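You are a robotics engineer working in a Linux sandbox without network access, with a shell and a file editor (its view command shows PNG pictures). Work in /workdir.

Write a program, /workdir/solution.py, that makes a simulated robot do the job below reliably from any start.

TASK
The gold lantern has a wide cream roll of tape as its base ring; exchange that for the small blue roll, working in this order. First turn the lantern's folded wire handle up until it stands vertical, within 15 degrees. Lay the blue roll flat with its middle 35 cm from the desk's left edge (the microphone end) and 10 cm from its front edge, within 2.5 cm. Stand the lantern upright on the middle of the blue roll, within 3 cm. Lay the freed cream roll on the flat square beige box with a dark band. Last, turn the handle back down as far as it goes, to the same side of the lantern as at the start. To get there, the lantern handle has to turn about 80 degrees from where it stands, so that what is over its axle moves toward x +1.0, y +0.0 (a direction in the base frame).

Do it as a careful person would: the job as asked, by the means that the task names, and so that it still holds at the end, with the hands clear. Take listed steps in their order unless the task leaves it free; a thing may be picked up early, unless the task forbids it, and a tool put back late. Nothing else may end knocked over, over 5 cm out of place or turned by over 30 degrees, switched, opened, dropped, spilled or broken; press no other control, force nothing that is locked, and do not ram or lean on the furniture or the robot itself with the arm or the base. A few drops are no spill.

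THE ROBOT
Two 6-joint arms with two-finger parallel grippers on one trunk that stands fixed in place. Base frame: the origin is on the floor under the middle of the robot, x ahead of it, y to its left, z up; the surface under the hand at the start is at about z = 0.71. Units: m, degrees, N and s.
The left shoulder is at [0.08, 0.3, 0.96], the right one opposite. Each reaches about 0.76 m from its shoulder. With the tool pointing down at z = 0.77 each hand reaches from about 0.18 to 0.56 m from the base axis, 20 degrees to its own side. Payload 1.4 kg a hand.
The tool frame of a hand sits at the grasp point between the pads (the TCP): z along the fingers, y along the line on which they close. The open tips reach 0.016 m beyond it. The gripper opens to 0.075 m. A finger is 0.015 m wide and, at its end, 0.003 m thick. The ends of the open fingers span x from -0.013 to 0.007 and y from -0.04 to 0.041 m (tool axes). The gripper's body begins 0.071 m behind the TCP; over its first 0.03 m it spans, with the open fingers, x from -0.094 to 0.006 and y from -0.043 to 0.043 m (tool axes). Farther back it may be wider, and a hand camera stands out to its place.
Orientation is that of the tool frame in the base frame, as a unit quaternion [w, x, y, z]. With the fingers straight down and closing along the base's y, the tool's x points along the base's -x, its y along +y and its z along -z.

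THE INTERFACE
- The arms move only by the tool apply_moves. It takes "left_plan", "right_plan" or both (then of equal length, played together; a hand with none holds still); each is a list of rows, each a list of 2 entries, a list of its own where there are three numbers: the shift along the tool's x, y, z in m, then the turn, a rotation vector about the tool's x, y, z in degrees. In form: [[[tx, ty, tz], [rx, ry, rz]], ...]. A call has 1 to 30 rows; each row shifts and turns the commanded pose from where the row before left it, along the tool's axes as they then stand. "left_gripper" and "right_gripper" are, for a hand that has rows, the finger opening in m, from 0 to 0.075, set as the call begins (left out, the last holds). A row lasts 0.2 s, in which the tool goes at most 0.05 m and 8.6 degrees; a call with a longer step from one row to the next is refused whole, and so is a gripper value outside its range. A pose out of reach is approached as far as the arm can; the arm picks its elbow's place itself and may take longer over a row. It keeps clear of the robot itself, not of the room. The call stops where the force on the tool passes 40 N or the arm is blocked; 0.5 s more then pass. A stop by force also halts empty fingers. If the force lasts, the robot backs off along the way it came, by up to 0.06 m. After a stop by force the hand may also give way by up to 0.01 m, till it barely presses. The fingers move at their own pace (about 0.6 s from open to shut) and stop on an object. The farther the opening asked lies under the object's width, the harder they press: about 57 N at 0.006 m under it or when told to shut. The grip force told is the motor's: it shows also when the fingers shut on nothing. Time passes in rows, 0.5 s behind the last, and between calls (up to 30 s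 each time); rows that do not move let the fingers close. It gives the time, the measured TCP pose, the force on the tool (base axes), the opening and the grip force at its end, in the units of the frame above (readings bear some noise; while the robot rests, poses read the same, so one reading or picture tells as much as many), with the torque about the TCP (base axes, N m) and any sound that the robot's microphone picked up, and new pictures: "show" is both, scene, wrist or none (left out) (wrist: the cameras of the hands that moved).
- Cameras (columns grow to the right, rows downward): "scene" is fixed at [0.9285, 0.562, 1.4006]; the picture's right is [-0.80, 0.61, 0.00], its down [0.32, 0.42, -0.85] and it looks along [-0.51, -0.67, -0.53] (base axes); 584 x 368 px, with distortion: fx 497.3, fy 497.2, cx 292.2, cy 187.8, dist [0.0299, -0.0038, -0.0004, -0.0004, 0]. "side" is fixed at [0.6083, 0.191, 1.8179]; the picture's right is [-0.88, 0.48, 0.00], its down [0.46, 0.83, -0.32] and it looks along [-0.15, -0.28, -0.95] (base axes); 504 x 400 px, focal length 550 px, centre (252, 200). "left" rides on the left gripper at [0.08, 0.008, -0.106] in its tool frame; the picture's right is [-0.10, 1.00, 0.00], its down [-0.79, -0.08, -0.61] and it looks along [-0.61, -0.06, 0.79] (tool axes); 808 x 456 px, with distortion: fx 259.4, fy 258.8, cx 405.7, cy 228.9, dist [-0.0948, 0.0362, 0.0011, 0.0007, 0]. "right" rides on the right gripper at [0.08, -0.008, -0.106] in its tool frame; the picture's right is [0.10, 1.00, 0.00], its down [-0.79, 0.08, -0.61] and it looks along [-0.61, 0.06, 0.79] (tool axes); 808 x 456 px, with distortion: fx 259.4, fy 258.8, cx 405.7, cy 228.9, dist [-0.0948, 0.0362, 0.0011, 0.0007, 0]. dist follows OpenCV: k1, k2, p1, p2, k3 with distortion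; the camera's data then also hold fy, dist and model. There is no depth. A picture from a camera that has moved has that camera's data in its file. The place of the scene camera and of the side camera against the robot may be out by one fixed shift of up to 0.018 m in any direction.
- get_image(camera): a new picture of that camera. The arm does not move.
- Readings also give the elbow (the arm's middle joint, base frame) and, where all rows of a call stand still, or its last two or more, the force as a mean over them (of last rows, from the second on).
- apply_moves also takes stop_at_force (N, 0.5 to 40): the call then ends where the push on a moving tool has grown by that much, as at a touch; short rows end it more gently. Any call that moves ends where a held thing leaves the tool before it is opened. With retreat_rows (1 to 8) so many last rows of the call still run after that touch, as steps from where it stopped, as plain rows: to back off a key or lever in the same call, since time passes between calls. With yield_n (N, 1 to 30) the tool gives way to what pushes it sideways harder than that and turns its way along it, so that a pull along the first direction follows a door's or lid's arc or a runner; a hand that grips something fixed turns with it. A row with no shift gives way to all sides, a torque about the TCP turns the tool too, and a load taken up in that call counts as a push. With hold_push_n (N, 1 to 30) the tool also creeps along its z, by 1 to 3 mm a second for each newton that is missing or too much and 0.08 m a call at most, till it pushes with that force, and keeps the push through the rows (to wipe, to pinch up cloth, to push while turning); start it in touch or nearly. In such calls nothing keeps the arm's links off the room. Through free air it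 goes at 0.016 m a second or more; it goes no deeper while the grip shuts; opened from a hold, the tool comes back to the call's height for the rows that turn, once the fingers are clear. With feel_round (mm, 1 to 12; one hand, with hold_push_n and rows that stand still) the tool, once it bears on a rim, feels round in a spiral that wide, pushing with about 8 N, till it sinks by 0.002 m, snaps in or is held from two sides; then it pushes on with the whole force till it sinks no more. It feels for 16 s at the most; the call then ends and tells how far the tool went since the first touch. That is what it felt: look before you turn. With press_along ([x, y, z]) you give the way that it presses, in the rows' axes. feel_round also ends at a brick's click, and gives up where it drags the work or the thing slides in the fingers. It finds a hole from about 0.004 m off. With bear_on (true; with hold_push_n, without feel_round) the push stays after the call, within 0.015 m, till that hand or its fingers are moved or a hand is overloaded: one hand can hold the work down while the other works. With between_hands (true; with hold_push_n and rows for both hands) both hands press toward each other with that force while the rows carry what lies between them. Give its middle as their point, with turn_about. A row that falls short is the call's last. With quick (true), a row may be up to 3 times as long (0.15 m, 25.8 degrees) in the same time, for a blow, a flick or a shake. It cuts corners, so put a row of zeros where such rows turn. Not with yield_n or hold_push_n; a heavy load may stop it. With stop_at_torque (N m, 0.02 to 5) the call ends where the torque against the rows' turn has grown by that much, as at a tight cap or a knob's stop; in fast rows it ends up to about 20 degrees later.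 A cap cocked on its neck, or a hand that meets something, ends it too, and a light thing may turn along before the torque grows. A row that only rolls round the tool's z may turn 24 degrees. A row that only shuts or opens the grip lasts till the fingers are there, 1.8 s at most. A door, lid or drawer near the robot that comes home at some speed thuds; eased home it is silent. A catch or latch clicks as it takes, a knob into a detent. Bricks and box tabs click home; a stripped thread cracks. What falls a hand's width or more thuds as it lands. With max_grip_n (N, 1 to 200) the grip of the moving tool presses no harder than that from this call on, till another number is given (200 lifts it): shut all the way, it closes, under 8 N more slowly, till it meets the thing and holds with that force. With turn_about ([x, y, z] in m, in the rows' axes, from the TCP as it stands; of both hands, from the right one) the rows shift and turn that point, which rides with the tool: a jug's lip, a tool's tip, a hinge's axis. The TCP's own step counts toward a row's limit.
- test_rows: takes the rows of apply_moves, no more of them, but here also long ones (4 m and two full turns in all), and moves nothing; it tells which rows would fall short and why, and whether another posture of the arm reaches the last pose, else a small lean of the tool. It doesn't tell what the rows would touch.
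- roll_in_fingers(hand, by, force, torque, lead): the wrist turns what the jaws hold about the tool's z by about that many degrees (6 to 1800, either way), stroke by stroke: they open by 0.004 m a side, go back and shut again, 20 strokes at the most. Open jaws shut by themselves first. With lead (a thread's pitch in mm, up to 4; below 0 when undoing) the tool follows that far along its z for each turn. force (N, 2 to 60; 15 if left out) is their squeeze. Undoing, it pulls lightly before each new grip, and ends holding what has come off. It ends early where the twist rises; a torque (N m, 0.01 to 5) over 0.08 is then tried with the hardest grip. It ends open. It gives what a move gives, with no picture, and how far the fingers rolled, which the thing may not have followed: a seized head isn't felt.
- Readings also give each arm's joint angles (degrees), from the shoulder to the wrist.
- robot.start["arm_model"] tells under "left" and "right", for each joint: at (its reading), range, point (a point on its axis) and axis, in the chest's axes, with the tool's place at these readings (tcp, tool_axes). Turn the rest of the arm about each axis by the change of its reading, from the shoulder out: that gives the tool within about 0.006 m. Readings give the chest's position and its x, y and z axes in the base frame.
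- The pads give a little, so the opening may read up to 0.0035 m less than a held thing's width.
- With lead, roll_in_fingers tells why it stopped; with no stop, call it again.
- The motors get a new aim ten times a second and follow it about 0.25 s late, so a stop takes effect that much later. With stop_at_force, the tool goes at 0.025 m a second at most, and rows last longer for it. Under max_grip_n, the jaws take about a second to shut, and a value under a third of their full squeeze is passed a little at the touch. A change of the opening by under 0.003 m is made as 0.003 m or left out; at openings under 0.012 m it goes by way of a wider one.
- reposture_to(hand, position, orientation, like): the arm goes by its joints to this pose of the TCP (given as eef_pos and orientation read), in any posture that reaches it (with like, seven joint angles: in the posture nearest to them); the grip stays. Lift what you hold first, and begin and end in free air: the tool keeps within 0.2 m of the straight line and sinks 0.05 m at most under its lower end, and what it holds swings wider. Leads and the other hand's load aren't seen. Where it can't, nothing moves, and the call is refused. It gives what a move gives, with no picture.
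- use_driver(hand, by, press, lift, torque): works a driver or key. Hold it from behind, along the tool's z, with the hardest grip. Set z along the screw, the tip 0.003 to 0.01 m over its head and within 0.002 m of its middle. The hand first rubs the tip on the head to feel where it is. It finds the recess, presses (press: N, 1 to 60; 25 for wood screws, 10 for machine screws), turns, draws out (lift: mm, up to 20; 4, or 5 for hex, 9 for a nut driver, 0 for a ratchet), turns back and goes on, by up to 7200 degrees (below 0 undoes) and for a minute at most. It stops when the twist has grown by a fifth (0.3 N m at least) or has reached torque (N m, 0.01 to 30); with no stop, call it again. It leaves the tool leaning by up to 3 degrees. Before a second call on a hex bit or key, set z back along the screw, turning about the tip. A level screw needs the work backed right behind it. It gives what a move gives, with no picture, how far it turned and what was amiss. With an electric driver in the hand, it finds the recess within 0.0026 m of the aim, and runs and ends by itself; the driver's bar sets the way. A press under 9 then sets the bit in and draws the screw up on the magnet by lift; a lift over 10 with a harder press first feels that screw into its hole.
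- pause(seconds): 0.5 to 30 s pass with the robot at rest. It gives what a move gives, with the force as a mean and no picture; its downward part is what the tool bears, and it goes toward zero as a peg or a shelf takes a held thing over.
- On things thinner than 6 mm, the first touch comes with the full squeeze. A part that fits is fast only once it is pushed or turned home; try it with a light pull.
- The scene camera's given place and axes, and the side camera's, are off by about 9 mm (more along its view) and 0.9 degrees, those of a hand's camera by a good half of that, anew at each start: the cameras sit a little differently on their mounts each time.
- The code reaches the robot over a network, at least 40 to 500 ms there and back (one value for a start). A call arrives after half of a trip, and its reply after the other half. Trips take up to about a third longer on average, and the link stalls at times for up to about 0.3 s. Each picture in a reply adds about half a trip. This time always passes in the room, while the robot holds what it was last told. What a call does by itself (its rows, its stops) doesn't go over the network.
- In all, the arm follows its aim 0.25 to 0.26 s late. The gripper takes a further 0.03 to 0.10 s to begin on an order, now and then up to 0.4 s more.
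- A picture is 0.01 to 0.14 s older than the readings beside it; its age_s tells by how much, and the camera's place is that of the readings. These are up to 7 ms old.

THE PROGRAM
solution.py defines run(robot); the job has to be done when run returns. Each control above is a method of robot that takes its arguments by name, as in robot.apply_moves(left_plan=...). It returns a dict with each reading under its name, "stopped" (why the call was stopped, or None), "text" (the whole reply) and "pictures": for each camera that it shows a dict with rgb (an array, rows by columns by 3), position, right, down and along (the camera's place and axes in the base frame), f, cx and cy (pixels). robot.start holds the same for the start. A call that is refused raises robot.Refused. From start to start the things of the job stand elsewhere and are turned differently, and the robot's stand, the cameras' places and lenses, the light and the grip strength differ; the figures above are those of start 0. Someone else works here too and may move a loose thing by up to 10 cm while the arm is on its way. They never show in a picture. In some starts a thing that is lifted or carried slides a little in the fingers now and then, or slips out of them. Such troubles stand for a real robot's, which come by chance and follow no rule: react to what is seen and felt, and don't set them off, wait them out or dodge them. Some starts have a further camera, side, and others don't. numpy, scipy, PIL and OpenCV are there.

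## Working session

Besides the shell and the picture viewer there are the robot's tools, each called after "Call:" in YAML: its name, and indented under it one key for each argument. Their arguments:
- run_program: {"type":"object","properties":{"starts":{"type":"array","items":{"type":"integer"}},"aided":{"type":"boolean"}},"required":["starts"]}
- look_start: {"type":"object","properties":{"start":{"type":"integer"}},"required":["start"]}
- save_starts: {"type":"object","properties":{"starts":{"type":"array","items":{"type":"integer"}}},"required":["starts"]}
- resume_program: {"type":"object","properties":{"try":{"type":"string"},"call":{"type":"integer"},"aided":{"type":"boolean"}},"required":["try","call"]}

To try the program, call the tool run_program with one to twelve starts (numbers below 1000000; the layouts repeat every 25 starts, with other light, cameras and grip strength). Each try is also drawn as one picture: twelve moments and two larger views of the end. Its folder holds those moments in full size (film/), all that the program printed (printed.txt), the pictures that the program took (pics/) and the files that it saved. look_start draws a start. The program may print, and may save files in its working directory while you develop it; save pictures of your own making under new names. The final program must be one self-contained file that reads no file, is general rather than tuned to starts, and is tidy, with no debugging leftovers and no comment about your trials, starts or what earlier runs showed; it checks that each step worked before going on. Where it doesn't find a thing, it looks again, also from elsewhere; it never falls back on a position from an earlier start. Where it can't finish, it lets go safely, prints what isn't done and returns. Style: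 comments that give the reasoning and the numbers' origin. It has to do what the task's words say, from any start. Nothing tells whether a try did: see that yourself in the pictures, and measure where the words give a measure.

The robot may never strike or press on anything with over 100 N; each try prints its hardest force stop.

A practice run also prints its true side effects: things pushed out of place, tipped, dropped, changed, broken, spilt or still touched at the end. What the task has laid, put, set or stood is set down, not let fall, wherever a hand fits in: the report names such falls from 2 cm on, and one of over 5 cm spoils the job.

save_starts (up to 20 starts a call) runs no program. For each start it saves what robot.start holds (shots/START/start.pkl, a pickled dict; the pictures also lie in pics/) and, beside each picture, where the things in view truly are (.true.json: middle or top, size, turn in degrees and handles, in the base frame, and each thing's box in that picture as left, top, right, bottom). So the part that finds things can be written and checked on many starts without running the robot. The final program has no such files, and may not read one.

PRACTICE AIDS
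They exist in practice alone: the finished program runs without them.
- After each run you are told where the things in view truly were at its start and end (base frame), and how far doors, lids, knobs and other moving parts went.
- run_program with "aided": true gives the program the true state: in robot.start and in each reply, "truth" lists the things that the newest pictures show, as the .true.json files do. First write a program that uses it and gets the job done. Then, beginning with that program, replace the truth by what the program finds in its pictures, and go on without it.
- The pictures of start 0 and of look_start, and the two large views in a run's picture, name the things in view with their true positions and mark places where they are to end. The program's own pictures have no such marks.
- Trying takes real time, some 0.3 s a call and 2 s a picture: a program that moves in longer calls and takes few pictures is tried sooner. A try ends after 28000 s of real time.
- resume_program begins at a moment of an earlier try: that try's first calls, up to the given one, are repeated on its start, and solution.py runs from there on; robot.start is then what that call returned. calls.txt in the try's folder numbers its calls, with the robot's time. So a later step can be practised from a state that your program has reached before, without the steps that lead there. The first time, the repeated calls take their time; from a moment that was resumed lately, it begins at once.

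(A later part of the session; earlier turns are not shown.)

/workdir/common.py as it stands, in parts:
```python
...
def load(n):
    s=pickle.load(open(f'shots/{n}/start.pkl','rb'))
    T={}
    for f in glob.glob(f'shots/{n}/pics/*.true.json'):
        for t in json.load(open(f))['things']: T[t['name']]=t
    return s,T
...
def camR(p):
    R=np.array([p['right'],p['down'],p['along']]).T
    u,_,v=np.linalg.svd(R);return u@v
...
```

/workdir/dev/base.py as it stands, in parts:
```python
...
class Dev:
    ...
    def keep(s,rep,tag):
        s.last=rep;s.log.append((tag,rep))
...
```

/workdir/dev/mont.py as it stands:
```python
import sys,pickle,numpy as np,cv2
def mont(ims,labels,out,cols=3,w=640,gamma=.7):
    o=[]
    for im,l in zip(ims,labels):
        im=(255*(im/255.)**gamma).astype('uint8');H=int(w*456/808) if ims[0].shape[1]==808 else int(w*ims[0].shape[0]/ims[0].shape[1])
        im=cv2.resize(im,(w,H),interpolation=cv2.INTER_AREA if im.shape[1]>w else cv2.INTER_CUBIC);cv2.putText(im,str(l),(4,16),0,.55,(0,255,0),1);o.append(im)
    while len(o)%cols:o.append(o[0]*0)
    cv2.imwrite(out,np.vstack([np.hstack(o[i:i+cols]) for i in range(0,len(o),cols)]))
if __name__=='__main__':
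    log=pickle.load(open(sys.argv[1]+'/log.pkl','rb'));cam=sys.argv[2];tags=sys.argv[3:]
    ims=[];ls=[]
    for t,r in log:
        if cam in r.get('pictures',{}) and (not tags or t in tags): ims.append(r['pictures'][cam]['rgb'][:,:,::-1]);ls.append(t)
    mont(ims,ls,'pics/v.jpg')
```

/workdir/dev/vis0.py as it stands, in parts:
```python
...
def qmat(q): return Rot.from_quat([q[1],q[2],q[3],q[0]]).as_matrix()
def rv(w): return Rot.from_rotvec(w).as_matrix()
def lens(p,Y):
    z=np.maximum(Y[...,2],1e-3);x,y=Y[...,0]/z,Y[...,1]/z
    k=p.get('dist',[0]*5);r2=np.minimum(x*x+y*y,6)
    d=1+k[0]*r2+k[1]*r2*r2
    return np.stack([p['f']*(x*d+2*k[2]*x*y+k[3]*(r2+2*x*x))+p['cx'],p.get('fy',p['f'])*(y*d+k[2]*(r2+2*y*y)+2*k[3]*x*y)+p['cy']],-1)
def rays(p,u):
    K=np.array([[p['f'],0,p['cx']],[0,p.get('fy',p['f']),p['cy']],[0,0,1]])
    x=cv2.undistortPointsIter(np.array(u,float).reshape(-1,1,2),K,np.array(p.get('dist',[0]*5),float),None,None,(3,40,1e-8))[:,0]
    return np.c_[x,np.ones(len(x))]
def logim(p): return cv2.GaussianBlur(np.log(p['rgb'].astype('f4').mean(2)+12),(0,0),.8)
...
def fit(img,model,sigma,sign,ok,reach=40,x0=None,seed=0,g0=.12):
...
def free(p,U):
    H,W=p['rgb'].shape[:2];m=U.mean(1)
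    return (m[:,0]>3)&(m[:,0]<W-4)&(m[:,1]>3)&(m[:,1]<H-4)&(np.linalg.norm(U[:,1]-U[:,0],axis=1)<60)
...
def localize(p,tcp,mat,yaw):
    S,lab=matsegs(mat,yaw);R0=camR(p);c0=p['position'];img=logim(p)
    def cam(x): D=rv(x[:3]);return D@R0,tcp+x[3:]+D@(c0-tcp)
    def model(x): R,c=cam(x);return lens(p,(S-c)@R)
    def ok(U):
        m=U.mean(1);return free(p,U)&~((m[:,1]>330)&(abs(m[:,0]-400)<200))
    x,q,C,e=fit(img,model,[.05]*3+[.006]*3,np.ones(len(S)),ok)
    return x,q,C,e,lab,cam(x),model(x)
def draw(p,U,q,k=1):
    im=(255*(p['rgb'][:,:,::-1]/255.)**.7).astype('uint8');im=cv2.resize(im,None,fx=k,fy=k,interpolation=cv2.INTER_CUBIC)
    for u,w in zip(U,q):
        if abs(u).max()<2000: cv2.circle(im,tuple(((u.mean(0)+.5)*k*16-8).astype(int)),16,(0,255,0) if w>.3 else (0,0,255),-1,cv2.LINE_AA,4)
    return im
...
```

Call:
run_program:
  starts: [17,22,10]
  aided: true

```text
start 17: the program ran to its end; ended at 72 s after 49 calls; force stops 0; side effects: none; picture: runs/006_start17/film.png
truly, at the start (base frame, m): lantern handle middle [0.358, -0.12, 0.787], turned to 80.0 degrees (shut -80.0, open 80.0); insulating tape middle [0.505, -0.398, 0.722], turned 87.0 degrees; desk left side top [0.47, 0.12, 0.71], turned -90.0 degrees; table lantern middle [0.45, -0.12, 0.805], turned -90.0 degrees; masking tape middle [0.45, -0.12, 0.725], turned -90.0 degrees; sealed box of bass strings middle [0.484, -0.269, 0.72], turned 98.0 degrees; microphone mute button middle [0.471, 0.241, 0.893], slid to -0.0 (shut 0.0, open 0.002); microphone middle [0.464, 0.224, 0.86], turned to -0.0 degrees (shut -10.0, open 45.0); microphone arm middle [0.485, 0.346, 0.813], turned to 0.0 degrees (shut -50.0, open 15.0); microphone forearm middle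 [0.556, 0.34, 0.884], turned to -0.0 degrees (shut -40.0, open 60.0); lantern dial middle [0.45, -0.12, 0.876], turned to 120.0 degrees (shut 0.0, open 180.0); felt desk mat middle [0.513, -0.342, 0.711], turned -90.0 degrees; headset middle [0.55, 0.485, 0.801], turned -90.0 degrees; palm pad middle [0.429, -0.59, 0.72]; small monitor middle [0.728, -0.318, 0.846], turned to -0.0 degrees (shut 0.0, open 20.0); thumb ball middle [0.547, -0.569, 0.74], turned to -0.0 degrees (shut 0.0, open 360.0)
truly, at the end (base frame, m): lantern handle middle [0.358, -0.12, 0.787], turned to 80.0 degrees (shut -80.0, open 80.0); insulating tape middle [0.505, -0.398, 0.722], turned 87.0 degrees; desk left side top [0.47, 0.12, 0.71], turned -90.0 degrees; table lantern middle [0.45, -0.12, 0.805], turned -90.0 degrees; masking tape middle [0.45, -0.12, 0.725], turned -90.0 degrees; sealed box of bass strings middle [0.484, -0.269, 0.72], turned 98.0 degrees; lantern dial middle [0.45, -0.12, 0.876], turned to 120.0 degrees (shut 0.0, open 180.0); microphone mute button middle [0.471, 0.241, 0.893], slid to -0.0 (shut 0.0, open 0.002); microphone middle [0.464, 0.224, 0.86], turned to -0.0 degrees (shut -10.0, open 45.0); microphone forearm middle [0.556, 0.34, 0.884], turned to -0.0 degrees (shut -40.0, open 60.0); felt desk mat middle [0.513, -0.342, 0.711], turned -90.0 degrees; microphone arm middle [0.485, 0.346, 0.813], turned to 0.0 degrees (shut -50.0, open 15.0); small monitor middle [0.728, -0.318, 0.846], turned to -0.0 degrees (shut 0.0, open 20.0); brown phone middle [0.707, -0.059, 0.828], turned 1.0 degrees; thumb ball middle [0.547, -0.569, 0.74], turned to -0.0 degrees (shut 0.0, open 360.0); palm pad middle [0.429, -0.59, 0.72]
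truly, parts that move: lantern handle turns from -80 (shut) to 80 (open) degrees: 80 at the start, 80 to 80 on the way, 80 at the end; microphone mute button slides from 0 (shut) to 2 (open) mm: -0 at the start, -0 to -0 on the way, -0 at the end; microphone turns from -10 (shut) to 45 (open) degrees: -0 at the start, -0 to -0 on the way, -0 at the end; microphone arm turns from -50 (shut) to 15 (open) degrees: 0 at the start, 0 to 0 on the way, 0 at the end; microphone forearm turns from -40 (shut) to 60 (open) degrees: -0 at the start, -0 to -0 on the way, -0 at the end; lantern dial turns from 0 (shut) to 180 (open) degrees: 120 at the start, 120 to 120 on the way, 120 at the end; small monitor turns from 0 (shut) to 20 (open) degrees: -0 at the start, -0 to -0 on the way, -0 at the end; thumb ball turns from 0 (shut) to 360 (open) degrees: -0 at the start, -0 to -0 on the way, -0 at the end

start 22: the program ran to its end; ended at 61 s after 49 calls; force stops 0; side effects: none; picture: runs/006_start22/film.png
truly, at the start (base frame, m): lantern handle middle [0.408, -0.17, 0.787], turned to 80.0 degrees (shut -80.0, open 80.0); insulating tape middle [0.476, -0.363, 0.722], turned 168.0 degrees; desk left side top [0.52, 0.07, 0.71], turned -90.0 degrees; table lantern middle [0.5, -0.17, 0.805], turned -90.0 degrees; masking tape middle [0.5, -0.17, 0.725], turned -90.0 degrees; sealed box of bass strings middle [0.6, -0.413, 0.72], turned 17.0 degrees; microphone arm middle [0.535, 0.296, 0.813], turned to 0.0 degrees (shut -50.0, open 15.0); microphone mute button middle [0.521, 0.191, 0.893], slid to -0.0 (shut 0.0, open 0.002); lantern dial middle [0.5, -0.17, 0.876], turned to 120.0 degrees (shut 0.0, open 180.0); microphone middle [0.514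, 0.174, 0.86], turned to -0.0 degrees (shut -10.0, open 45.0); microphone forearm middle [0.606, 0.29, 0.884], turned to -0.0 degrees (shut -40.0, open 60.0); felt desk mat middle [0.563, -0.392, 0.711], turned -90.0 degrees; headset middle [0.6, 0.435, 0.801], turned -90.0 degrees; palm pad middle [0.479, -0.64, 0.72]; small monitor middle [0.778, -0.368, 0.846], turned to -0.0 degrees (shut 0.0, open 20.0); thumb ball middle [0.597, -0.619, 0.74], turned to -0.0 degrees (shut 0.0, open 360.0)
truly, at the end (base frame, m): lantern handle middle [0.408, -0.17, 0.787], turned to 80.0 degrees (shut -80.0, open 80.0); insulating tape middle [0.476, -0.363, 0.722], turned 168.0 degrees; desk left side top [0.52, 0.07, 0.71], turned -90.0 degrees; table lantern middle [0.5, -0.17, 0.805], turned -90.0 degrees; masking tape middle [0.5, -0.17, 0.725], turned -90.0 degrees; sealed box of bass strings middle [0.6, -0.413, 0.72], turned 17.0 degrees; lantern dial middle [0.5, -0.17, 0.876], turned to 120.0 degrees (shut 0.0, open 180.0); microphone mute button middle [0.521, 0.191, 0.893], slid to -0.0 (shut 0.0, open 0.002); microphone middle [0.514, 0.174, 0.86], turned to -0.0 degrees (shut -10.0, open 45.0); microphone arm middle [0.535, 0.296, 0.813], turned to 0.0 degrees (shut -50.0, open 15.0); felt desk mat middle [0.563, -0.392, 0.711], turned -90.0 degrees; brown phone middle [0.757, -0.109, 0.828], turned 1.0 degrees; small monitor middle [0.778, -0.368, 0.846], turned to -0.0 degrees (shut 0.0, open 20.0)
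truly, parts that move: lantern handle turns from -80 (shut) to 80 (open) degrees: 80 at the start, 80 to 80 on the way, 80 at the end; microphone arm turns from -50 (shut) to 15 (open) degrees: 0 at the start, 0 to 0 on the way, 0 at the end; microphone mute button slides from 0 (shut) to 2 (open) mm: -0 at the start, -0 to -0 on the way, -0 at the end; lantern dial turns from 0 (shut) to 180 (open) degrees: 120 at the start, 120 to 120 on the way, 120 at the end; microphone turns from -10 (shut) to 45 (open) degrees: -0 at the start, -0 to -0 on the way, -0 at the end; microphone forearm turns from -40 (shut) to 60 (open) degrees: -0 at the start, -0 to -0 on the way, -0 at the end; small monitor turns from 0 (shut) to 20 (open) degrees: -0 at the start, -0 to -0 on the way, -0 at the end; thumb ball turns from 0 (shut) to 360 (open) degrees: -0 at the start, -0 to -0 on the way, -0 at the end

start 10: the program ran to its end; ended at 63 s after 49 calls; force stops 0; side effects: none; picture: runs/006_start10/film.png
truly, at the start (base frame, m): lantern handle middle [0.358, -0.12, 0.787], turned to 80.0 degrees (shut -80.0, open 80.0); insulating tape middle [0.387, -0.238, 0.722], turned 11.0 degrees; desk left side top [0.47, 0.12, 0.71], turned -90.0 degrees; table lantern middle [0.45, -0.12, 0.805], turned -90.0 degrees; masking tape middle [0.45, -0.12, 0.725], turned -90.0 degrees; sealed box of bass strings middle [0.57, -0.372, 0.72], turned -33.0 degrees; microphone mute button middle [0.471, 0.241, 0.893], slid to -0.0 (shut 0.0, open 0.002); microphone middle [0.464, 0.224, 0.86], turned to -0.0 degrees (shut -10.0, open 45.0); microphone arm middle [0.485, 0.346, 0.813], turned to 0.0 degrees (shut -50.0, open 15.0); microphone forearm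 middle [0.556, 0.34, 0.884], turned to -0.0 degrees (shut -40.0, open 60.0); lantern dial middle [0.45, -0.12, 0.876], turned to 120.0 degrees (shut 0.0, open 180.0); felt desk mat middle [0.513, -0.342, 0.711], turned -90.0 degrees; headset middle [0.55, 0.485, 0.801], turned -90.0 degrees; small monitor middle [0.728, -0.318, 0.846], turned to -0.0 degrees (shut 0.0, open 20.0); palm pad middle [0.429, -0.59, 0.72]; steel tumbler middle [0.661, 0.106, 0.796], turned -90.0 degrees
truly, at the end (base frame, m): lantern handle middle [0.358, -0.12, 0.787], turned to 80.0 degrees (shut -80.0, open 80.0); insulating tape middle [0.387, -0.238, 0.722], turned 11.0 degrees; desk left side top [0.47, 0.12, 0.71], turned -90.0 degrees; table lantern middle [0.45, -0.12, 0.805], turned -90.0 degrees; masking tape middle [0.45, -0.12, 0.725], turned -90.0 degrees; sealed box of bass strings middle [0.57, -0.372, 0.72], turned -33.0 degrees; lantern dial middle [0.45, -0.12, 0.876], turned to 120.0 degrees (shut 0.0, open 180.0); microphone mute button middle [0.471, 0.241, 0.893], slid to -0.0 (shut 0.0, open 0.002); microphone middle [0.464, 0.224, 0.86], turned to -0.0 degrees (shut -10.0, open 45.0); microphone forearm middle [0.556, 0.34, 0.884], turned to -0.0 degrees (shut -40.0, open 60.0); felt desk mat middle [0.513, -0.342, 0.711], turned -90.0 degrees; microphone arm middle [0.485, 0.346, 0.813], turned to 0.0 degrees (shut -50.0, open 15.0); small monitor middle [0.728, -0.318, 0.846], turned to -0.0 degrees (shut 0.0, open 20.0); brown phone middle [0.707, -0.059, 0.828], turned 1.0 degrees; steel tumbler middle [0.661, 0.106, 0.796], turned -90.0 degrees
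truly, parts that move: lantern handle turns from -80 (shut) to 80 (open) degrees: 80 at the start, 80 to 80 on the way, 80 at the end; microphone mute button slides from 0 (shut) to 2 (open) mm: -0 at the start, -0 to -0 on the way, -0 at the end; microphone turns from -10 (shut) to 45 (open) degrees: -0 at the start, -0 to -0 on the way, -0 at the end; microphone arm turns from -50 (shut) to 15 (open) degrees: 0 at the start, 0 to 0 on the way, 0 at the end; microphone forearm turns from -40 (shut) to 60 (open) degrees: -0 at the start, -0 to -0 on the way, -0 at the end; lantern dial turns from 0 (shut) to 180 (open) degrees: 120 at the start, 120 to 120 on the way, 120 at the end; small monitor turns from 0 (shut) to 20 (open) degrees: -0 at the start, -0 to -0 on the way, -0 at the end; thumb ball turns from 0 (shut) to 360 (open) degrees: -0 at the start, -0 to -0 on the way, -0 at the end
```

```bash
cd /workdir; cat > dev/kin.py <<'E'
import numpy as np
from scipy.spatial.transform import Rotation as Rot
UP,FORE,BEND,WR,HAND,CRANK=.264,.2522,np.radians(13.75),.0739,.1664,.0439
def fk(q,side):
    # q: azimuth, shoulder, elbow, pitch, yaw(0 straight), roll  (rad)
    A=Rot.from_euler('Z',q[0]).as_matrix();d=lambda a:A@[np.sin(a),0,np.cos(a)]
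    s=np.array([.06,.3*side,.9601])+A@[.02,0,0];e=s+UP*d(q[1]);w=e+FORE*d(q[1]+q[2]-BEND);a=q[1]+q[2]+q[3];k=w+WR*d(a)
    R=A@Rot.from_euler('YXZ',[a,q[4],q[5]]).as_matrix()
    return k+R@[CRANK,0,HAND],R
def ik(p,R,side):
    k=p-R@[CRANK,0,HAND]-[.06,.3*side,.9601];az=np.arctan2(k[1],k[0]);A=Rot.from_euler('Z',az).as_matrix()
    a,y,r=Rot.from_matrix(A.T@R).as_euler('YXZ');a%=2*np.pi
    u,v=np.hypot(k[0],k[1])-.02-WR*np.sin(a),k[2]-WR*np.cos(a);D=np.hypot(u,v)
    b=np.arccos(np.clip((D*D-UP**2-FORE**2)/(2*UP*FORE),-1,1));s=np.arctan2(u,v)-np.arctan2(FORE*np.sin(b),UP+FORE*np.cos(b))
    return np.array([az,s,b+BEND,a-s-b-BEND,y,r])
E
cat > dev/an2.py <<'E'
from vis0 import *
from kin import *
import sys
for run in ['006_start17','006_start22','006_start10']:
    log=pickle.load(open(f'runs/{run}/log.pkl','rb'))
    mat=[t for t in log[0][1]['truth'] if t['name']=='felt desk mat'][0]['centre']
    D=[];cp=cR=None;qprev=None
    print(run)
    for t,r in log:
        tcp=np.array(r['right_eef_pos']);Rt=qmat(r['right_orientation']);q=ik(tcp,Rt,-1)
        if cp is None: cp,cR=tcp.copy(),Rt.copy();qc=q
        if 'right_plan' in r.get('args',{}):
            for a,b in r['args']['right_plan']: qb=ik(cp,cR,-1);cp=cp+cR@a;cR=cR@rv(np.radians(b))
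            qc=ik(cp,cR,-1)
            if run.endswith('17') : print(f'{t:5}',np.degrees(q).round(),'meas-cmd',np.degrees(q-qc).round(2),'dir',np.sign(qc-qb).astype(int),((tcp-cp)*1e3).round(1))
        if t[0]=='a':
            x,w,C,e,lab,_,U=localize(r['pictures']['right'],tcp,mat,-90);D.append((q,tcp,Rt,x,C))
    def res(z,full=False):
        o=[]
        for q,tcp,Rt,x,C in D:
            p0,R0=fk(q,-1);p1,R1=fk(q+z[:6],-1)
            e=np.r_[Rot.from_matrix(R1@rv(z[6:9])@R0.T).as_rotvec(),p1+R1@z[9:12]-p0]-x
            o.append(e if full else np.linalg.solve(np.linalg.cholesky(C+np.diag([.002]*3+[.001]*3)**2),e))
        return np.array(o) if full else np.r_[np.concatenate(o),z/([.05]*6+[.03]*3+[.006]*3)]
    z=least_squares(res,np.zeros(12)).x;e=res(z,True)
    print('joint',np.degrees(z[:6]).round(1),'tool',np.degrees(z[6:9]).round(1),(z[9:]*1e3).round(1),'res',np.degrees(e[:,:3].std(0)).round(2),(e[:,3:].std(0)*1e3).round(1),'raw mm',(np.array([d[3][3:] for d in D]).std(0)*1e3).round(1),'chi',np.sqrt(np.mean(res(z)**2)))
print(np.delete(r['right_joint angles'],2),np.degrees(q),np.delete(r['left_joint angles'],2),np.degrees(ik(np.array(r['left_eef_pos']),qmat(r['left_orientation']),1)))
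E
python3 dev/an2.py
```

```text
006_start17
a0    [-0. 26. 67. 88. -0. -0.] meas-cmd [-0.13 -1.24  5.23 -3.65 -0.46 -0.24] dir [ 1  1 -1  1  1  1] [ -2.6   0.4 -14.3]
a1    [29.  6. 86. 75.  7. 28.] meas-cmd [ 0.27 -0.26  3.36 -2.69 -0.34 -0.07] dir [ 1 -1  1 -1  1  1] [ -1.1   2.2 -13.3]
a2    [35. 37. 48. 84.  3. 16.] meas-cmd [-0.23 -2.47  5.98 -3.88  0.21  0.03] dir [ 1  1 -1  1 -1 -1] [-0.3 -3.  -7.4]
a3    [42. 50. 28. 83. -3. -7.] meas-cmd [-0.1  -6.57 14.16 -7.19  0.29  0.44] dir [ 1  1 -1  1 -1 -1] [-3.  -4.6 -6.4]
a4    [ 50.  34.  72.  49.  25. -45.] meas-cmd [ 0.04  0.52  2.4  -2.51 -0.45  0.56] dir [ 1 -1  1 -1  1 -1] [ -1.    1.4 -15.6]
a5    [ 27.   1. 105.  46.  14. -66.] meas-cmd [ 0.05  0.01  2.56 -3.08  0.34  0.37] dir [-1 -1  1  1 -1 -1] [  1.4   0.2 -10.2]
a6    [ 48. -13. 128.  43.  21. -47.] meas-cmd [-0.03  0.41  1.58 -2.71 -0.47 -0.28] dir [ 1 -1  1  1  1  1] [ 1.5  3.  -8.1]
a7    [ -2.  -3. 114.  55. -14. -45.] meas-cmd [ 0.1  -0.46  2.97 -2.77  0.3   0.19] dir [-1  1 -1  1 -1  1] [ -2.3  -0.2 -11. ]
a8    [-22.  34.  77.  61.   5.  37.] meas-cmd [ 0.07 -0.93  3.48 -3.   -0.59 -0.3 ] dir [-1  1 -1  1  1  1] [-2.   3.  -8.7]
a9    [-5. 31. 98. 32. -1. -4.] meas-cmd [-0.27  0.8   1.34 -2.19  0.02  0.16] dir [ 1  1  1 -1 -1 -1] [ -0.7  -1.9 -10.5]
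a10   [ -7.  30. 105.  45.  -0.  -8.] meas-cmd [ 0.33  0.92  1.49 -2.4  -0.38  0.3 ] dir [-1 -1  1  1  1 -1] [ -1.2   3.4 -11.3]
a11   [  5.  30.  97.  53.   0. -54.] meas-cmd [-0.15  0.46  1.82 -2.62 -0.36  0.48] dir [ 1 -1 -1  1  1 -1] [ -0.9   0.2 -10.7]
a12   [ 1. 26. 67. 87.  0. -4.] meas-cmd [ 0.68 -2.49 10.44 -7.68 -0.26 -3.27] dir [-1  1 -1  1 -1  1] [ -2.5   2.3 -28.3]
s0    [ 1. 26. 67. 87.  0. -4.] meas-cmd [ 0.62 -2.38  9.25 -7.29 -0.27 -3.33] dir [-1 -1  1 -1  1 -1] [ -0.4   1.9 -24.6]
s0    [ 1. 25. 68. 87.  0. -4.] meas-cmd [ 0.61 -2.3   9.29 -7.07 -0.27 -3.35] dir [-1 -1  1 -1  1 -1] [ -1.7   1.7 -25.2]
s0    [ 1. 24. 69. 87.  0. -4.] meas-cmd [ 0.59 -2.01  8.69 -6.76 -0.27 -3.37] dir [-1 -1  1 -1  1 -1] [ -1.    1.6 -24.7]
s0    [ 1. 23. 71. 86.  0. -4.] meas-cmd [ 0.6  -2.01  8.88 -6.95 -0.27 -3.36] dir [-1 -1  1 -1  1 -1] [ -1.1   1.6 -25.7]
s0    [ 1. 24. 70. 87.  0. -4.] meas-cmd [ 0.59 -2.67  9.73 -7.14 -0.27 -3.36] dir [ 1  1 -1  1 -1  1] [ -3.5   1.6 -25.1]
s0    [ 1. 24. 69. 87.  0. -4.] meas-cmd [ 0.56 -3.52  9.98 -7.45 -0.29 -3.28] dir [ 1  1 -1  1 -1  1] [ -3.4   1.5 -21.3]
s0    [ 1. 24. 68. 87.  0. -4.] meas-cmd [ 0.58 -3.66 10.23 -7.56 -0.29 -3.38] dir [ 1  1 -1  1 -1  1] [ -3.6   1.6 -21.2]
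s0    [ 1. 25. 67. 87.  0. -4.] meas-cmd [ 0.54 -3.61 10.18 -7.57 -0.29 -3.3 ] dir [ 1  1 -1  1 -1  1] [ -3.    1.5 -21.1]
s0    [ 1. 26. 66. 88.  0. -4.] meas-cmd [ 0.63 -3.74 10.63 -7.89 -0.29 -3.32] dir [ 1  1 -1  1 -1  1] [ -2.9   2.  -21.9]
s1    [ 1. 26. 66. 88.  0. -3.] meas-cmd [ 0.3  -3.78 10.66 -7.88 -0.28 -3.54] dir [ 1 -1  1 -1 -1  1] [ -3.   -0.2 -21.8]
s1    [ 2. 26. 66. 88.  0. -3.] meas-cmd [ 0.32 -3.76 10.6  -7.84 -0.27 -3.4 ] dir [ 1  1 -1  1 -1  1] [ -3.    0.  -21.7]
s1    [ 2. 26. 66. 88.  0. -2.] meas-cmd [ 0.28 -3.78 10.56 -7.9  -0.27 -3.33] dir [ 1  1 -1  1 -1  1] [ -2.7  -0.2 -21.4]
s1    [ 2. 26. 65. 88.  0. -2.] meas-cmd [ 0.26 -3.71 10.53 -7.82 -0.26 -3.47] dir [ 1  1 -1  1 -1  1] [ -2.8  -0.5 -21.6]
s1    [ 2. 26. 66. 88.  0. -2.] meas-cmd [ 0.5  -3.75 10.57 -7.82 -0.26 -3.  ] dir [-1 -1  1 -1  1 -1] [ -3.1   1.3 -21.5]
s1    [ 2. 26. 65. 88.  0. -2.] meas-cmd [ 0.74 -3.7  10.49 -7.79 -0.27 -2.75] dir [-1 -1  1 -1  1 -1] [ -2.9   3.  -21.6]
s1    [ 1. 26. 66. 88.  0. -3.] meas-cmd [ 0.63 -3.7  10.52 -7.82 -0.28 -2.87] dir [-1 -1  1 -1  1 -1] [ -2.8   2.3 -21.7]
s1    [ 1. 26. 66. 88.  0. -3.] meas-cmd [ 0.69 -3.75 10.6  -7.85 -0.17 -2.81] dir [-1  1 -1  1  1 -1] [ -3.    2.4 -21.7]
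s1    [ 1. 26. 66. 88.  0. -4.] meas-cmd [ 0.65 -3.72 10.56 -7.84 -0.18 -2.84] dir [-1  1 -1  1  1 -1] [ -2.8   2.2 -21.7]
s2    [ 1. 26. 66. 87.  0. -4.] meas-cmd [ 0.63 -3.4   9.41 -7.23 -0.3  -2.86] dir [-1 -1  1 -1  1 -1] [ -1.8   2.5 -19.1]
s2    [ 1. 26. 66. 87.  0. -4.] meas-cmd [ 0.61 -3.12  8.95 -7.05 -0.3  -2.89] dir [-1 -1  1 -1  1 -1] [ -1.2   2.3 -19.1]
s2    [ 0. 26. 67. 86.  0. -4.] meas-cmd [ 0.6  -2.94  8.94 -7.   -0.29 -2.9 ] dir [-1 -1  1 -1  1 -1] [ -1.7   2.2 -20.2]
s2    [ 0. 26. 68. 85.  0. -4.] meas-cmd [ 0.59 -2.7   8.8  -6.87 -0.17 -2.91] dir [-1 -1  1 -1  1 -1] [ -1.9   1.8 -21.1]
s2    [ 0. 26. 68. 85.  0. -4.] meas-cmd [ 0.5  -2.97  9.88 -7.56 -0.28 -3.  ] dir [ 1  1 -1  1 -1  1] [ -2.6   1.5 -23.8]
s2    [ 0. 26. 67. 86.  0. -4.] meas-cmd [ 0.56 -3.08  9.8  -7.49 -0.17 -2.94] dir [ 1  1 -1  1 -1  1] [ -2.2   1.6 -22.7]
s2    [ 0. 26. 66. 87.  0. -4.] meas-cmd [ 0.52 -3.44 10.19 -7.63 -0.18 -2.97] dir [ 1  1 -1  1 -1  1] [ -2.7   1.4 -22. ]
s2    [ 1. 26. 65. 88.  0. -4.] meas-cmd [ 0.61 -3.6  10.46 -7.85 -0.18 -2.89] dir [ 1  1 -1  1 -1  1] [ -2.3   1.9 -22. ]
s2    [ 0. 26. 65. 88.  0. -4.] meas-cmd [ 0.54 -4.   11.72 -8.72 -0.29 -2.96] dir [ 1  1 -1  1 -1  1] [ -2.6   1.8 -24.7]
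show  [ 0. 26. 65. 88.  0. -4.] meas-cmd [-27.76 -27.41  51.66 -25.93   0.33 -35.38] dir [ 1  1  0 -1 -1  1] [ -13.9 -218.4  -34.4]
show2 [  8.  26.  65.  88.  -0. -12.] meas-cmd [-42.48 -34.99  51.7  -18.63   1.21  19.63] dir [ 1  1  0 -1 -1 -1] [ -42.7 -397.2  -43.7]
joint [ 0.9 -1.4  2.6 -4.   1.6  0.7] tool [ 0.4 -0.7  0.1] [  6.9   2.8 -16. ] res [0.46 0.48 0.25] [3.4 5.3 3. ] raw mm [2.6 3.6 2.8] chi 1.6785082695429763
006_start22
joint [-1.  -0.1  0.3 -1.1 -2.1 -0.7] tool [ 0.2 -0.2 -0.2] [  6.   -1.2 -11.4] res [0.52 0.32 0.26] [1.4 2.9 3.2] raw mm [1.9 2.6 3.5] chi 1.345632357749829
006_start10
joint [ 1.4 -1.4  4.3 -6.9  0.5 -2.6] tool [ 0.5 -0.6 -1.1] [-10.3   2.7  -5.9] res [1.93 0.65 0.65] [ 4.5 10.4  4.3] raw mm [6.7 9.3 5.5] chi 3.1841292787513606
[12.3 26.5 64.3 87.6 90.2 -7.1] [12.2293 26.5053 64.2406 87.657   0.1861 -7.1123] [ -2.2   1.6  83.4  83.7  35.7 -76.4] [ 2.2012  1.5957 83.4841 83.5755 54.2645 76.2166]
```

```bash
cd /workdir; cat > dev/an3.py <<'E'
from vis0 import *
from kin import *
for run in ['006_start17','006_start22','006_start10']:
    log=pickle.load(open(f'runs/{run}/log.pkl','rb'))
    mat=[t for t in log[0][1]['truth'] if t['name']=='felt desk mat'][0]['centre']
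    print(run)
    for t,r in log:
        tcp=np.array(r['right_eef_pos']);Rt=qmat(r['right_orientation']);q=ik(tcp,Rt,-1)
        if t[0]=='a' or t=='start':
            x,w,C,e,lab,_,U=localize(r['pictures']['right'],tcp,mat,-90)
            print(f'{t:5}',np.degrees(q).round(),'base',np.degrees(x[:3]).round(1),(x[3:]*1e3).round(0),'tool',np.degrees(Rt.T@x[:3]).round(1),(Rt.T@x[3:]*1e3).round(0),'sd',(np.sqrt(np.diag(C))[3:]*1e3).max().round(1),[int(w[lab==i].sum()) for i in range(5)])
E
python3 dev/an3.py
```

```text
006_start17
start [-0. 27. 94. 60. -1. -0.] base [-1.7 -3.7  0.2] [-4.  2. 11.] tool [ 1.7 -3.7 -0.2] [  4.   2. -11.] sd 1.7 [49, 21, 26, 21, 0]
a0    [-0. 26. 67. 88. -0. -0.] base [-1.6 -3.8  0.2] [-6.  2. 11.] tool [ 1.6 -3.8 -0.2] [  6.   2. -11.] sd 1.9 [53, 26, 35, 24, 0]
a1    [29.  6. 86. 75.  7. 28.] base [-0.3 -4.4 -0.5] [-8. 13. 10.] tool [ 0.5 -4.4  0.4] [  6.  13. -12.] sd 1.9 [13, 19, 49, 12, 12]
a2    [35. 37. 48. 84.  3. 16.] base [ 0.4 -4.1 -0.1] [-4.  7.  7.] tool [ 1.  -4.  -0.1] [-0.  8. -7.] sd 3.5 [0, 37, 42, 0, 16]
a3    [42. 50. 28. 83. -3. -7.] base [ 1.3 -4.2 -0.3] [-4.  4. 11.] tool [ 2.3 -3.7 -0.5] [ -4.   6. -10.] sd 4.3 [0, 26, 11, 0, 14]
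a4    [ 50.  34.  72.  49.  25. -45.] base [ 1.4 -2.3 -0.2] [-7.  3. 13.] tool [ 2.3 -1.1  0.9] [ -4.  -1. -15.] sd 4.6 [0, 38, 6, 0, 14]
a5    [ 27.   1. 105.  46.  14. -66.] base [ 0.4 -3.1 -0.2] [-11.   1.  19.] tool [ 3.1 -0.3  0.4] [ -1.  -1. -22.] sd 2.8 [24, 17, 24, 0, 9]
a6    [ 48. -13. 128.  43.  21. -47.] base [ 1.7 -4.  -0.5] [-12.   6.   9.] tool [ 4.  -1.2  1.3] [ -7.   6. -14.] sd 4.7 [6, 26, 13, 0, 14]
a7    [ -2.  -3. 114.  55. -14. -45.] base [-2.  -3.8 -0.7] [-9.  4. 10.] tool [ 4.1 -1.3 -0.7] [  0.   9. -11.] sd 2.8 [10, 29, 42, 0, 10]
a8    [-22.  34.  77.  61.   5.  37.] base [-2.7 -2.8  0.2] [-4.  3. 12.] tool [-1.1 -3.8 -0.1] [  3.  -2. -13.] sd 2.2 [18, 0, 32, 22, 0]
a9    [-5. 31. 98. 32. -1. -4.] base [-1.5 -3.1 -0.2] [-6. -1. 13.] tool [ 1.4 -3.1 -0.3] [  1.  -1. -14.] sd 5.1 [0, 14, 44, 2, 0]
a10   [ -7.  30. 105.  45.  -0.  -8.] base [-1.9 -3.4  0.2] [-3.  1. 11.] tool [ 1.9 -3.4 -0.2] [  3.   1. -11.] sd 2.1 [46, 21, 11, 16, 0]
a11   [  5.  30.  97.  53.   0. -54.] base [-1.  -4.4  0.1] [-6. -1.  9.] tool [ 4.3 -1.4 -0.1] [ 4.  5. -9.] sd 3.6 [24, 8, 21, 0, 0]
a12   [ 1. 26. 67. 87.  0. -4.] base [-1.9 -3.7  0.1] [-5.  6. 11.] tool [ 2.1 -3.5 -0. ] [  4.   6. -11.] sd 2.0 [17, 20, 37, 13, 11]
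006_start22
start [-0. 27. 93. 60.  0. -0.] base [ 1.8 -1.4 -0.1] [-4. -3.  9.] tool [-1.8 -1.4  0.1] [ 4. -3. -9.] sd 1.6 [48, 19, 27, 16, 0]
a0    [-6. 31. 61. 88.  0. -6.] base [ 1.7 -1.6  0.1] [-5. -2. 10.] tool [-1.7 -1.6 -0.1] [  5.  -2. -10.] sd 2.2 [53, 25, 30, 24, 0]
a1    [18.  6. 87. 73.  4. 17.] base [ 1.3 -0.7  0.1] [-6.  3.  7.] tool [-1.3 -0.7  0.2] [ 4.  3. -9.] sd 1.9 [18, 20, 47, 20, 11]
a2    [29. 36. 52. 82.  2.  9.] base [ 1.3 -0.9  0.2] [-3. -2.  1.] tool [-1.  -1.3 -0. ] [ 3. -1. -2.] sd 3.8 [0, 37, 41, 0, 19]
a3    [ 36.  45.  37.  80.  -5. -14.] base [ 0.7 -0.7  0.4] [-1. -4.  0.] tool [-0.1 -1.  -0.4] [ 4. -2. -1.] sd 3.8 [0, 32, 12, 0, 16]
a4    [ 44.  28.  82.  44.  23. -52.] base [0.1 0.1 0.5] [-1.  0.  2.] tool [-0.1 -0.4 -0.4] [-0. -0. -3.] sd 4.4 [0, 38, 7, 0, 11]
a5    [ 17.   2. 105.  43.   9. -74.] base [ 1.  -0.6  0.9] [-5. -2. 10.] tool [ 0.6 -1.3 -0.2] [  2.  -1. -12.] sd 3.2 [24, 19, 23, 0, 0]
a6    [ 34. -18. 132.  41.  16. -60.] base [ 0.9 -0.7  0.2] [-4.  5.  3.] tool [ 0.7 -0.9  0.3] [-5.  2. -4.] sd 4.4 [8, 25, 15, 0, 12]
a7    [-12.   4. 107.  57. -16. -55.] base [ 1.2 -2.   0. ] [-3.  2.  6.] tool [ 0.5 -2.2 -0.2] [-1.  3. -6.] sd 3.2 [12, 29, 37, 0, 7]
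a8    [-27.  46.  57.  69.   5.  33.] base [ 1.5 -2.1  0.5] [-7.  3.  9.] tool [-2.6  0.2 -0. ] [  5.  -4. -10.] sd 2.2 [21, 0, 32, 21, 0]
a9    [-11.  38.  87.  36.  -3.  -9.] base [ 1.4 -1.1 -0.1] [-6. -2.  9.] tool [-1.3 -1.1  0.6] [  3.  -2. -11.] sd 4.7 [0, 11, 35, 5, 0]
a10   [-14.  36.  94.  50.  -0. -15.] base [ 1.9 -1.6  0.2] [-3. -2.  8.] tool [-1.8 -1.6 -0.2] [ 3. -2. -8.] sd 2.1 [47, 21, 6, 18, 0]
a11   [ -2.  34.  91.  55.   0. -61.] base [ 2.1 -2.  -0. ] [-1.  0.  4.] tool [ 0.7 -2.8  0. ] [ 1.  1. -4.] sd 4.5 [16, 3, 20, 0, 0]
a12   [ -5.  32.  59.  88.   0. -16.] base [ 1.5 -1.5 -0.3] [-3.  1.  9.] tool [-1.2 -1.8  0.3] [ 3.  1. -9.] sd 1.7 [16, 16, 44, 12, 13]
006_start10
start [ 0. 27. 93. 61.  0. -0.] base [-0.5 -4.6  5.4] [17.  6. -8.] tool [ 0.6 -4.6 -5.4] [-17.   6.   8.] sd 1.5 [32, 21, 31, 12, 0]
a0    [ 0. 26. 66. 88.  0. -0.] base [-1.  -4.9  5.1] [16. 11. -8.] tool [ 1.  -4.9 -5. ] [-16.  11.   8.] sd 1.9 [13, 22, 37, 10, 8]
a1    [28.  6. 86. 75.  7. 28.] base [ 0.4 -4.6  4.9] [13. 18. -1.] tool [-1.7 -4.6 -4.7] [-12.  18.   4.] sd 3.0 [7, 32, 40, 7, 1]
a2    [36. 37. 50. 83.  3. 16.] base [ 1.4 -4.5  5. ] [15. 23. -8.] tool [-0.7 -4.7 -4.9] [-20.  17.  11.] sd 3.2 [0, 37, 33, 0, 18]
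a3    [42. 51. 26. 84. -3. -7.] base [-1.  -6.2  2.5] [2. 0. 3.] tool [ 4.2 -3.2 -4.2] [-3. -2. -3.] sd 5.3 [0, 0, 4, 0, 4]
a4    [ 50.  34.  72.  50.  25. -46.] base [ 6.  -2.4  4.1] [ 1.  7. -1.] tool [ 2.4 -7.3 -0.1] [-7. -0.  1.] sd 5.3 [0, 37, 1, 0, 5]
a5    [ 28.   2. 105.  45.  14. -66.] base [ 2.9 -3.8  4.2] [-2.  3.  1.] tool [ 3.7 -4.7 -2.1] [-3.  1. -2.] sd 4.7 [24, 17, 5, 0, 0]
a6    [ 48. -14. 130.  42.  21. -47.] base [ 5.1 -2.2  4.9] [-3.  4.  3.] tool [ 2.2 -6.8 -1.8] [-4.  1. -4.] sd 5.5 [6, 29, 3, 0, 12]
a7    [ -2.  -3. 114.  55. -13. -45.] base [-1.8 -5.4  5.3] [13. 12.  6.] tool [ 3.  -2.7 -6.7] [-19.  -0.   0.] sd 3.1 [22, 29, 37, 0, 0]
a8    [-22.  35.  76.  61.   6.  37.] base [-2.9 -3.3  5.4] [ 10. -14.   1.] tool [-2.2 -4.2 -5.1] [-16.   1.   2.] sd 2.0 [15, 0, 32, 21, 0]
a9    [-4. 31. 97. 32. -1. -3.] base [-3.1 -5.1  4.1] [8. 2. 6.] tool [ 1.5 -5.1 -4.8] [-10.   2.  -3.] sd 5.6 [0, 15, 41, 1, 0]
a10   [ -7.  30. 105.  45.  -1.  -8.] base [-1.2 -4.5  5.4] [17.  4. -7.] tool [ 1.2 -4.4 -5.5] [-17.   3.   8.] sd 2.1 [36, 9, 19, 5, 0]
a11   [  5.  29.  98.  53.  -0. -55.] base [-0.1 -4.6  5.2] [ 6. -6. -9.] tool [ 4.1 -2.2 -5.2] [ 2. -8.  9.] sd 4.4 [16, 2, 22, 0, 0]
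a12   [ 1. 26. 67. 87.  0. -4.] base [-0.8 -4.9  5.2] [15. 13. -9.] tool [ 1.2 -4.8 -5.1] [-16.  12.   9.] sd 1.7 [15, 18, 40, 10, 7]
```

```bash
cd /workdir; cat > dev/fing.py <<'E'
from vis0 import *
log=pickle.load(open('runs/005_start0/log.pkl','rb'))
r=[r for t,r in log if t=='a4'][0];p=r['pictures']['right'];Rt=qmat(r['right_orientation'])
Rm=Rt.T@camR(p);cm=Rt.T@(p['position']-np.array(r['right_eef_pos']));print(Rm,cm)
def tri(a,b,dy):
    da,db=(rays(p,[a,b])@Rm.T)
    s=np.linalg.lstsq(np.c_[da,-db],[0,-dy,0],rcond=None)[0];return cm+da*s[0]
h=(.0749-.014)/2
for n,a,b,s in[('ltip',(332,191.5),(387.5,195),1),('rtip',(473,202),(419,200),-1),('lcorner',(194,332),(297,339),1),('rcorner',(588,333),(502,327),-1),('lin',(264.5,318),(363.5,326),1),('rin',(535,332),(442,326),-1),('lkink',(232,277),(324,280),1),('lseam',(281,295),(371,302),1),('rseam',(522,310),(436,305),-1),('rseam2',(486,364),(425,358),-1)]:
    print(n,tri(a,b,s*h))
def onp(a,ax,v): d=rays(p,[a])[0]@Rm.T;return cm+d*(v-cm[ax])/d[ax]
for a in[(336.5,200),(332,245),(320.5,320)]:print('Lin',onp(a,1,-.0375))
for a in[(470,204),(468,220),(468,300),(468,360)]:print('Rin',onp(a,1,.0375))
for a in[(330,192),(300,226),(232,277),(220,290),(194,332),(476,203),(499,231),(566,303),(575,313),(588,333)]:print('out',a,onp(a,0,.005))
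E
python3 dev/fing.py; python3 dev/mont.py runs/006_start22 left l0 l1 l2 see see2 lup
```

```text
[[ 0.099  -0.7864 -0.6097]
 [ 0.9951  0.0779  0.061 ]
 [-0.0005 -0.6127  0.7903]] [ 0.0798 -0.0081 -0.106 ]
ltip [ 0.0062 -0.0412  0.0177]
rtip [0.0075 0.0371 0.0172]
lcorner [ 0.006  -0.0632 -0.0677]
rcorner [ 0.0078  0.0606 -0.0619]
lin [ 0.0073 -0.0443 -0.0622]
rin [ 0.0088  0.0406 -0.0627]
lkink [ 0.0118 -0.0587 -0.051 ]
lseam [ 0.0062 -0.0429 -0.0524]
rseam [ 0.0079  0.0397 -0.0538]
rseam2 [-0.0439  0.0439 -0.0491]
Lin [ 0.0049 -0.0375  0.0114]
Lin [-0.0126 -0.0375 -0.005 ]
Lin [-0.0315 -0.0375 -0.0374]
Rin [0.003  0.0375 0.0223]
Rin [-0.0055  0.0375  0.0178]
Rin [-0.0332  0.0375 -0.0189]
Rin [-0.0508  0.0375 -0.044 ]
out (330, 192) [ 0.005  -0.0427  0.0191]
out (300, 226) [ 0.005  -0.0491 -0.013 ]
out (232, 277) [ 0.005  -0.0637 -0.0455]
out (220, 290) [ 0.005  -0.0648 -0.0515]
out (194, 332) [ 0.005  -0.064  -0.0672]
out (476, 203) [0.005  0.0402 0.0206]
out (499, 231) [ 0.005   0.0466 -0.0048]
out (566, 303) [ 0.005   0.0612 -0.0477]
out (575, 313) [ 0.005   0.0626 -0.0521]
out (588, 333) [ 0.005   0.0632 -0.0602]
```

View /workdir/pics/v.jpg

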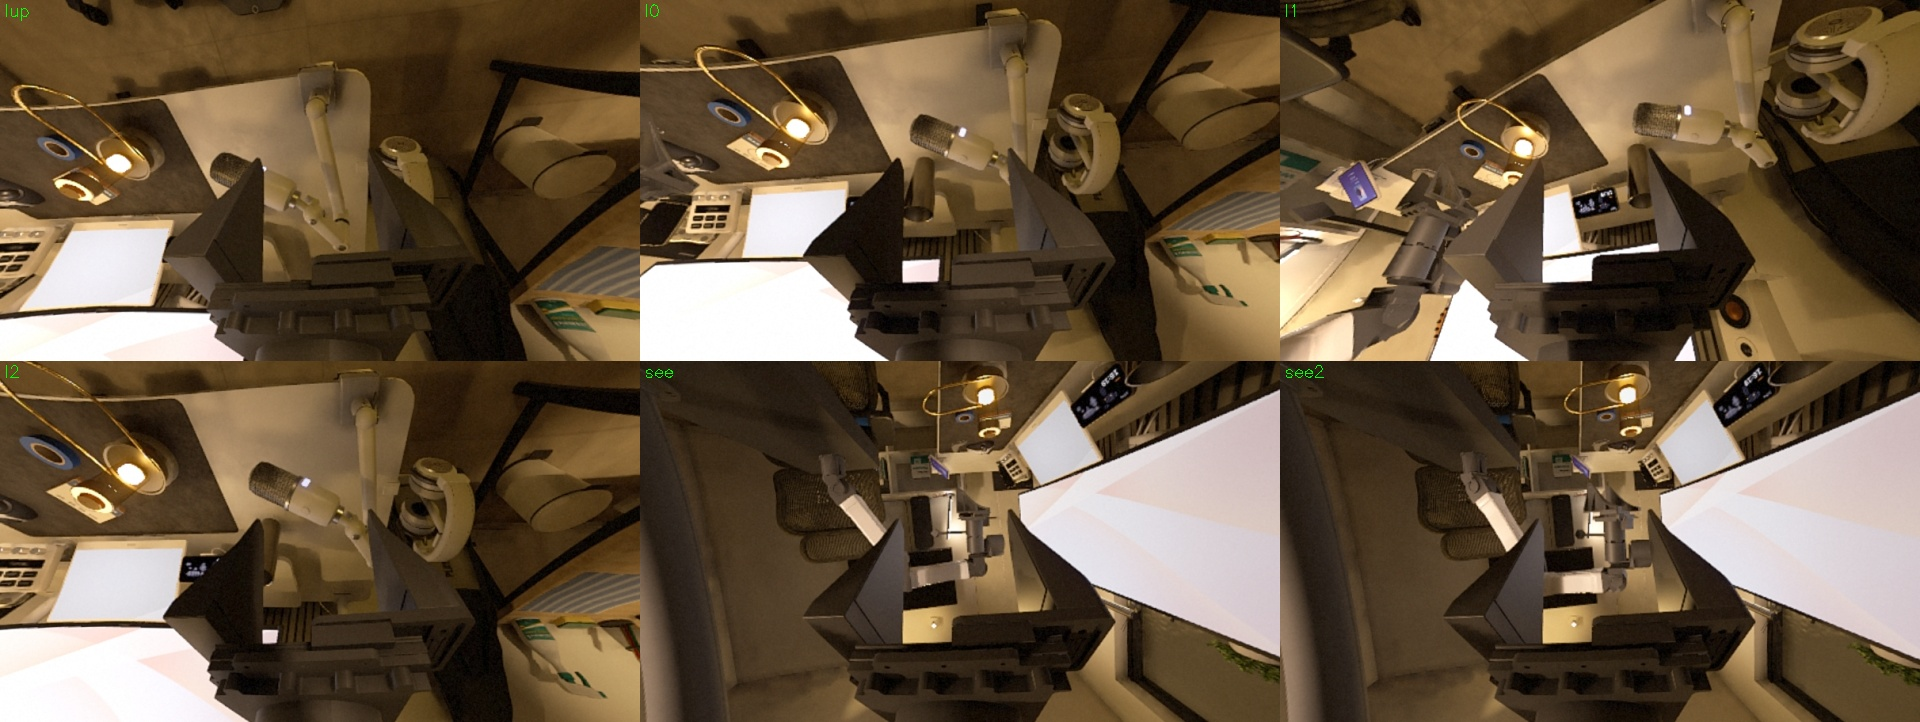

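```bash
cd /workdir; cat > dev/fing2.py <<'E'
from vis0 import *
import os
OUT=np.array([[.0065,.0625,-.063],[.0065,.0625,-.052],[.0065,.060,-.045],[.0065,.0465,-.008],[.0065,.0402,.016]])
TIP=np.array([[.0065,.0402,.0175],[.0065,.0375,.0175]])
INN=np.array([[-.004,.0375,.015],[-.022,.0375,-.011],[-.040,.0375,-.038]])
V0=np.vstack([OUT,TIP,INN]);pairs=[(0,1,3),(1,2,3),(2,3,10),(3,4,7),(5,6,2),(7,8,8),(8,9,8)]
def wire(V,gap):
    S=[]
    for a,b,n in pairs:
        t=np.linspace(0,1,n+1)[:,None];q=V[a]+(V[b]-V[a])*t;S.append(np.stack([q[:-1],q[1:]],1))
    S=np.concatenate(S)-[0,(.075-gap)/2,0]
    return np.concatenate([S[:,::-1],S*[1,-1,1]])
def mountcam(p,r,h):
    Rt=qmat(r[h+'_orientation']);return Rt.T@camR(p),Rt.T@(p['position']-np.array(r[h+'_eef_pos']))
data=[]
for n in sorted(map(int,os.listdir('shots'))):
    s,T=load(n)
    for h in('right','left'): data.append((f'{n}{h[0]}',s['pictures'][h],*mountcam(s['pictures'][h],s,h),s[h+'_finger_gap']))
def pr(d,S,x): return lens(d[1],(S-d[3]-x[3:])@(rv(x[:3])@d[2]))
V=V0.copy();sig=np.array([.006]*3+[.004]*3)
for it in range(3):
    obs=[];ims=[];ls=[]
    for d in data:
        S=wire(V,d[4]);img=logim(d[1])
        x,q,C,e=fit(img,lambda x:pr(d,S,x),sig,np.ones(len(S)),lambda U:free(d[1],U),reach=45,g0=.08)
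        U=pr(d,S,x);t=U[:,1]-U[:,0];n=np.c_[t[:,1],-t[:,0]];n/=np.linalg.norm(n,axis=1)[:,None]
        obs.append((d,x,U.mean(1)+n*e[:,None],n,q));ims.append(draw(d[1],U,q)[150:400,150:660]);ls.append(f'{d[0]} {q.mean():.2f}')
    X=np.array([o[1] for o in obs]);Q=np.array([o[4].mean() for o in obs]);good=[o for o in obs if o[4].mean()>.4]
    print(it,len(good),np.percentile(Q,[5,25,50,75]),'mean',X[Q>.4].mean(0),'sd',X[Q>.4].std(0))
    for _ in range(3):
        H=np.eye(V.size)/.003**2;b=-(V-V0).ravel()/.003**2;keep=[]
        for d,x,m,n,q in good:
            f=lambda V,x:((pr(d,wire(V,d[4]),x).mean(1)-m)*n).sum(1)*np.sqrt(q)*2
            r0=f(V,x);Jv=np.stack([(f(V+1e-5*e.reshape(-1,3),x)-r0)/1e-5 for e in np.eye(V.size)],1);Jx=np.stack([(f(V,x+1e-5*e)-r0)/1e-5 for e in np.eye(6)],1)
            Hx=np.linalg.inv(Jx.T@Jx+np.diag(sig**-2));bx=-Jx.T@r0-x/sig**2;B=Jv.T@Jx
            H+=Jv.T@Jv-B@Hx@B.T;b+=-Jv.T@r0-B@Hx@bx;keep.append((x,Hx,bx,B))
        dv=np.linalg.solve(H,b);V=V+dv.reshape(-1,3)
        for x,Hx,bx,B in keep:x+=Hx@(bx-B.T@dv)
print(V.round(4).tolist());pickle.dump({o[0][0]:(o[1],o[4].mean()) for o in obs},open('dev/mounts.pkl','wb'))
from mont import mont
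i=np.argsort(Q);i=np.r_[i[:8],i[20::20]]
mont([ims[k] for k in i],[ls[k] for k in i],'pics/v.jpg',4,480,1)
E
time python3 dev/fing2.py
```

```text
0 48 [0.1904 0.3655 0.4053 0.4604] mean [ 0.     -0.0001 -0.0002  0.0011  0.001  -0.0004] sd [0.0017 0.0015 0.0012 0.0043 0.0028 0.0049]
1 80 [0.2291 0.4594 0.5555 0.6424] mean [-0.0002 -0.0005 -0.0002  0.0005  0.0009  0.0002] sd [0.0027 0.0017 0.0016 0.0044 0.0027 0.0052]
2 80 [0.2391 0.5142 0.6085 0.6924] mean [-0.0003  0.     -0.0004 -0.0001  0.0008  0.0001] sd [0.0029 0.0021 0.0018 0.0039 0.0027 0.0051]
[[0.0067, 0.0602, -0.0639], [0.0094, 0.0582, -0.0539], [0.0077, 0.0584, -0.048], [0.0078, 0.0438, -0.0134], [0.0074, 0.0386, 0.0165], [0.0064, 0.0407, 0.0147], [0.0063, 0.038, 0.0149], [-0.0004, 0.0363, 0.0133], [-0.0167, 0.0365, -0.0045], [-0.0441, 0.0384, -0.0351]]
real	0m26.641s
user	0m38.495s
sys	0m2.094s
```

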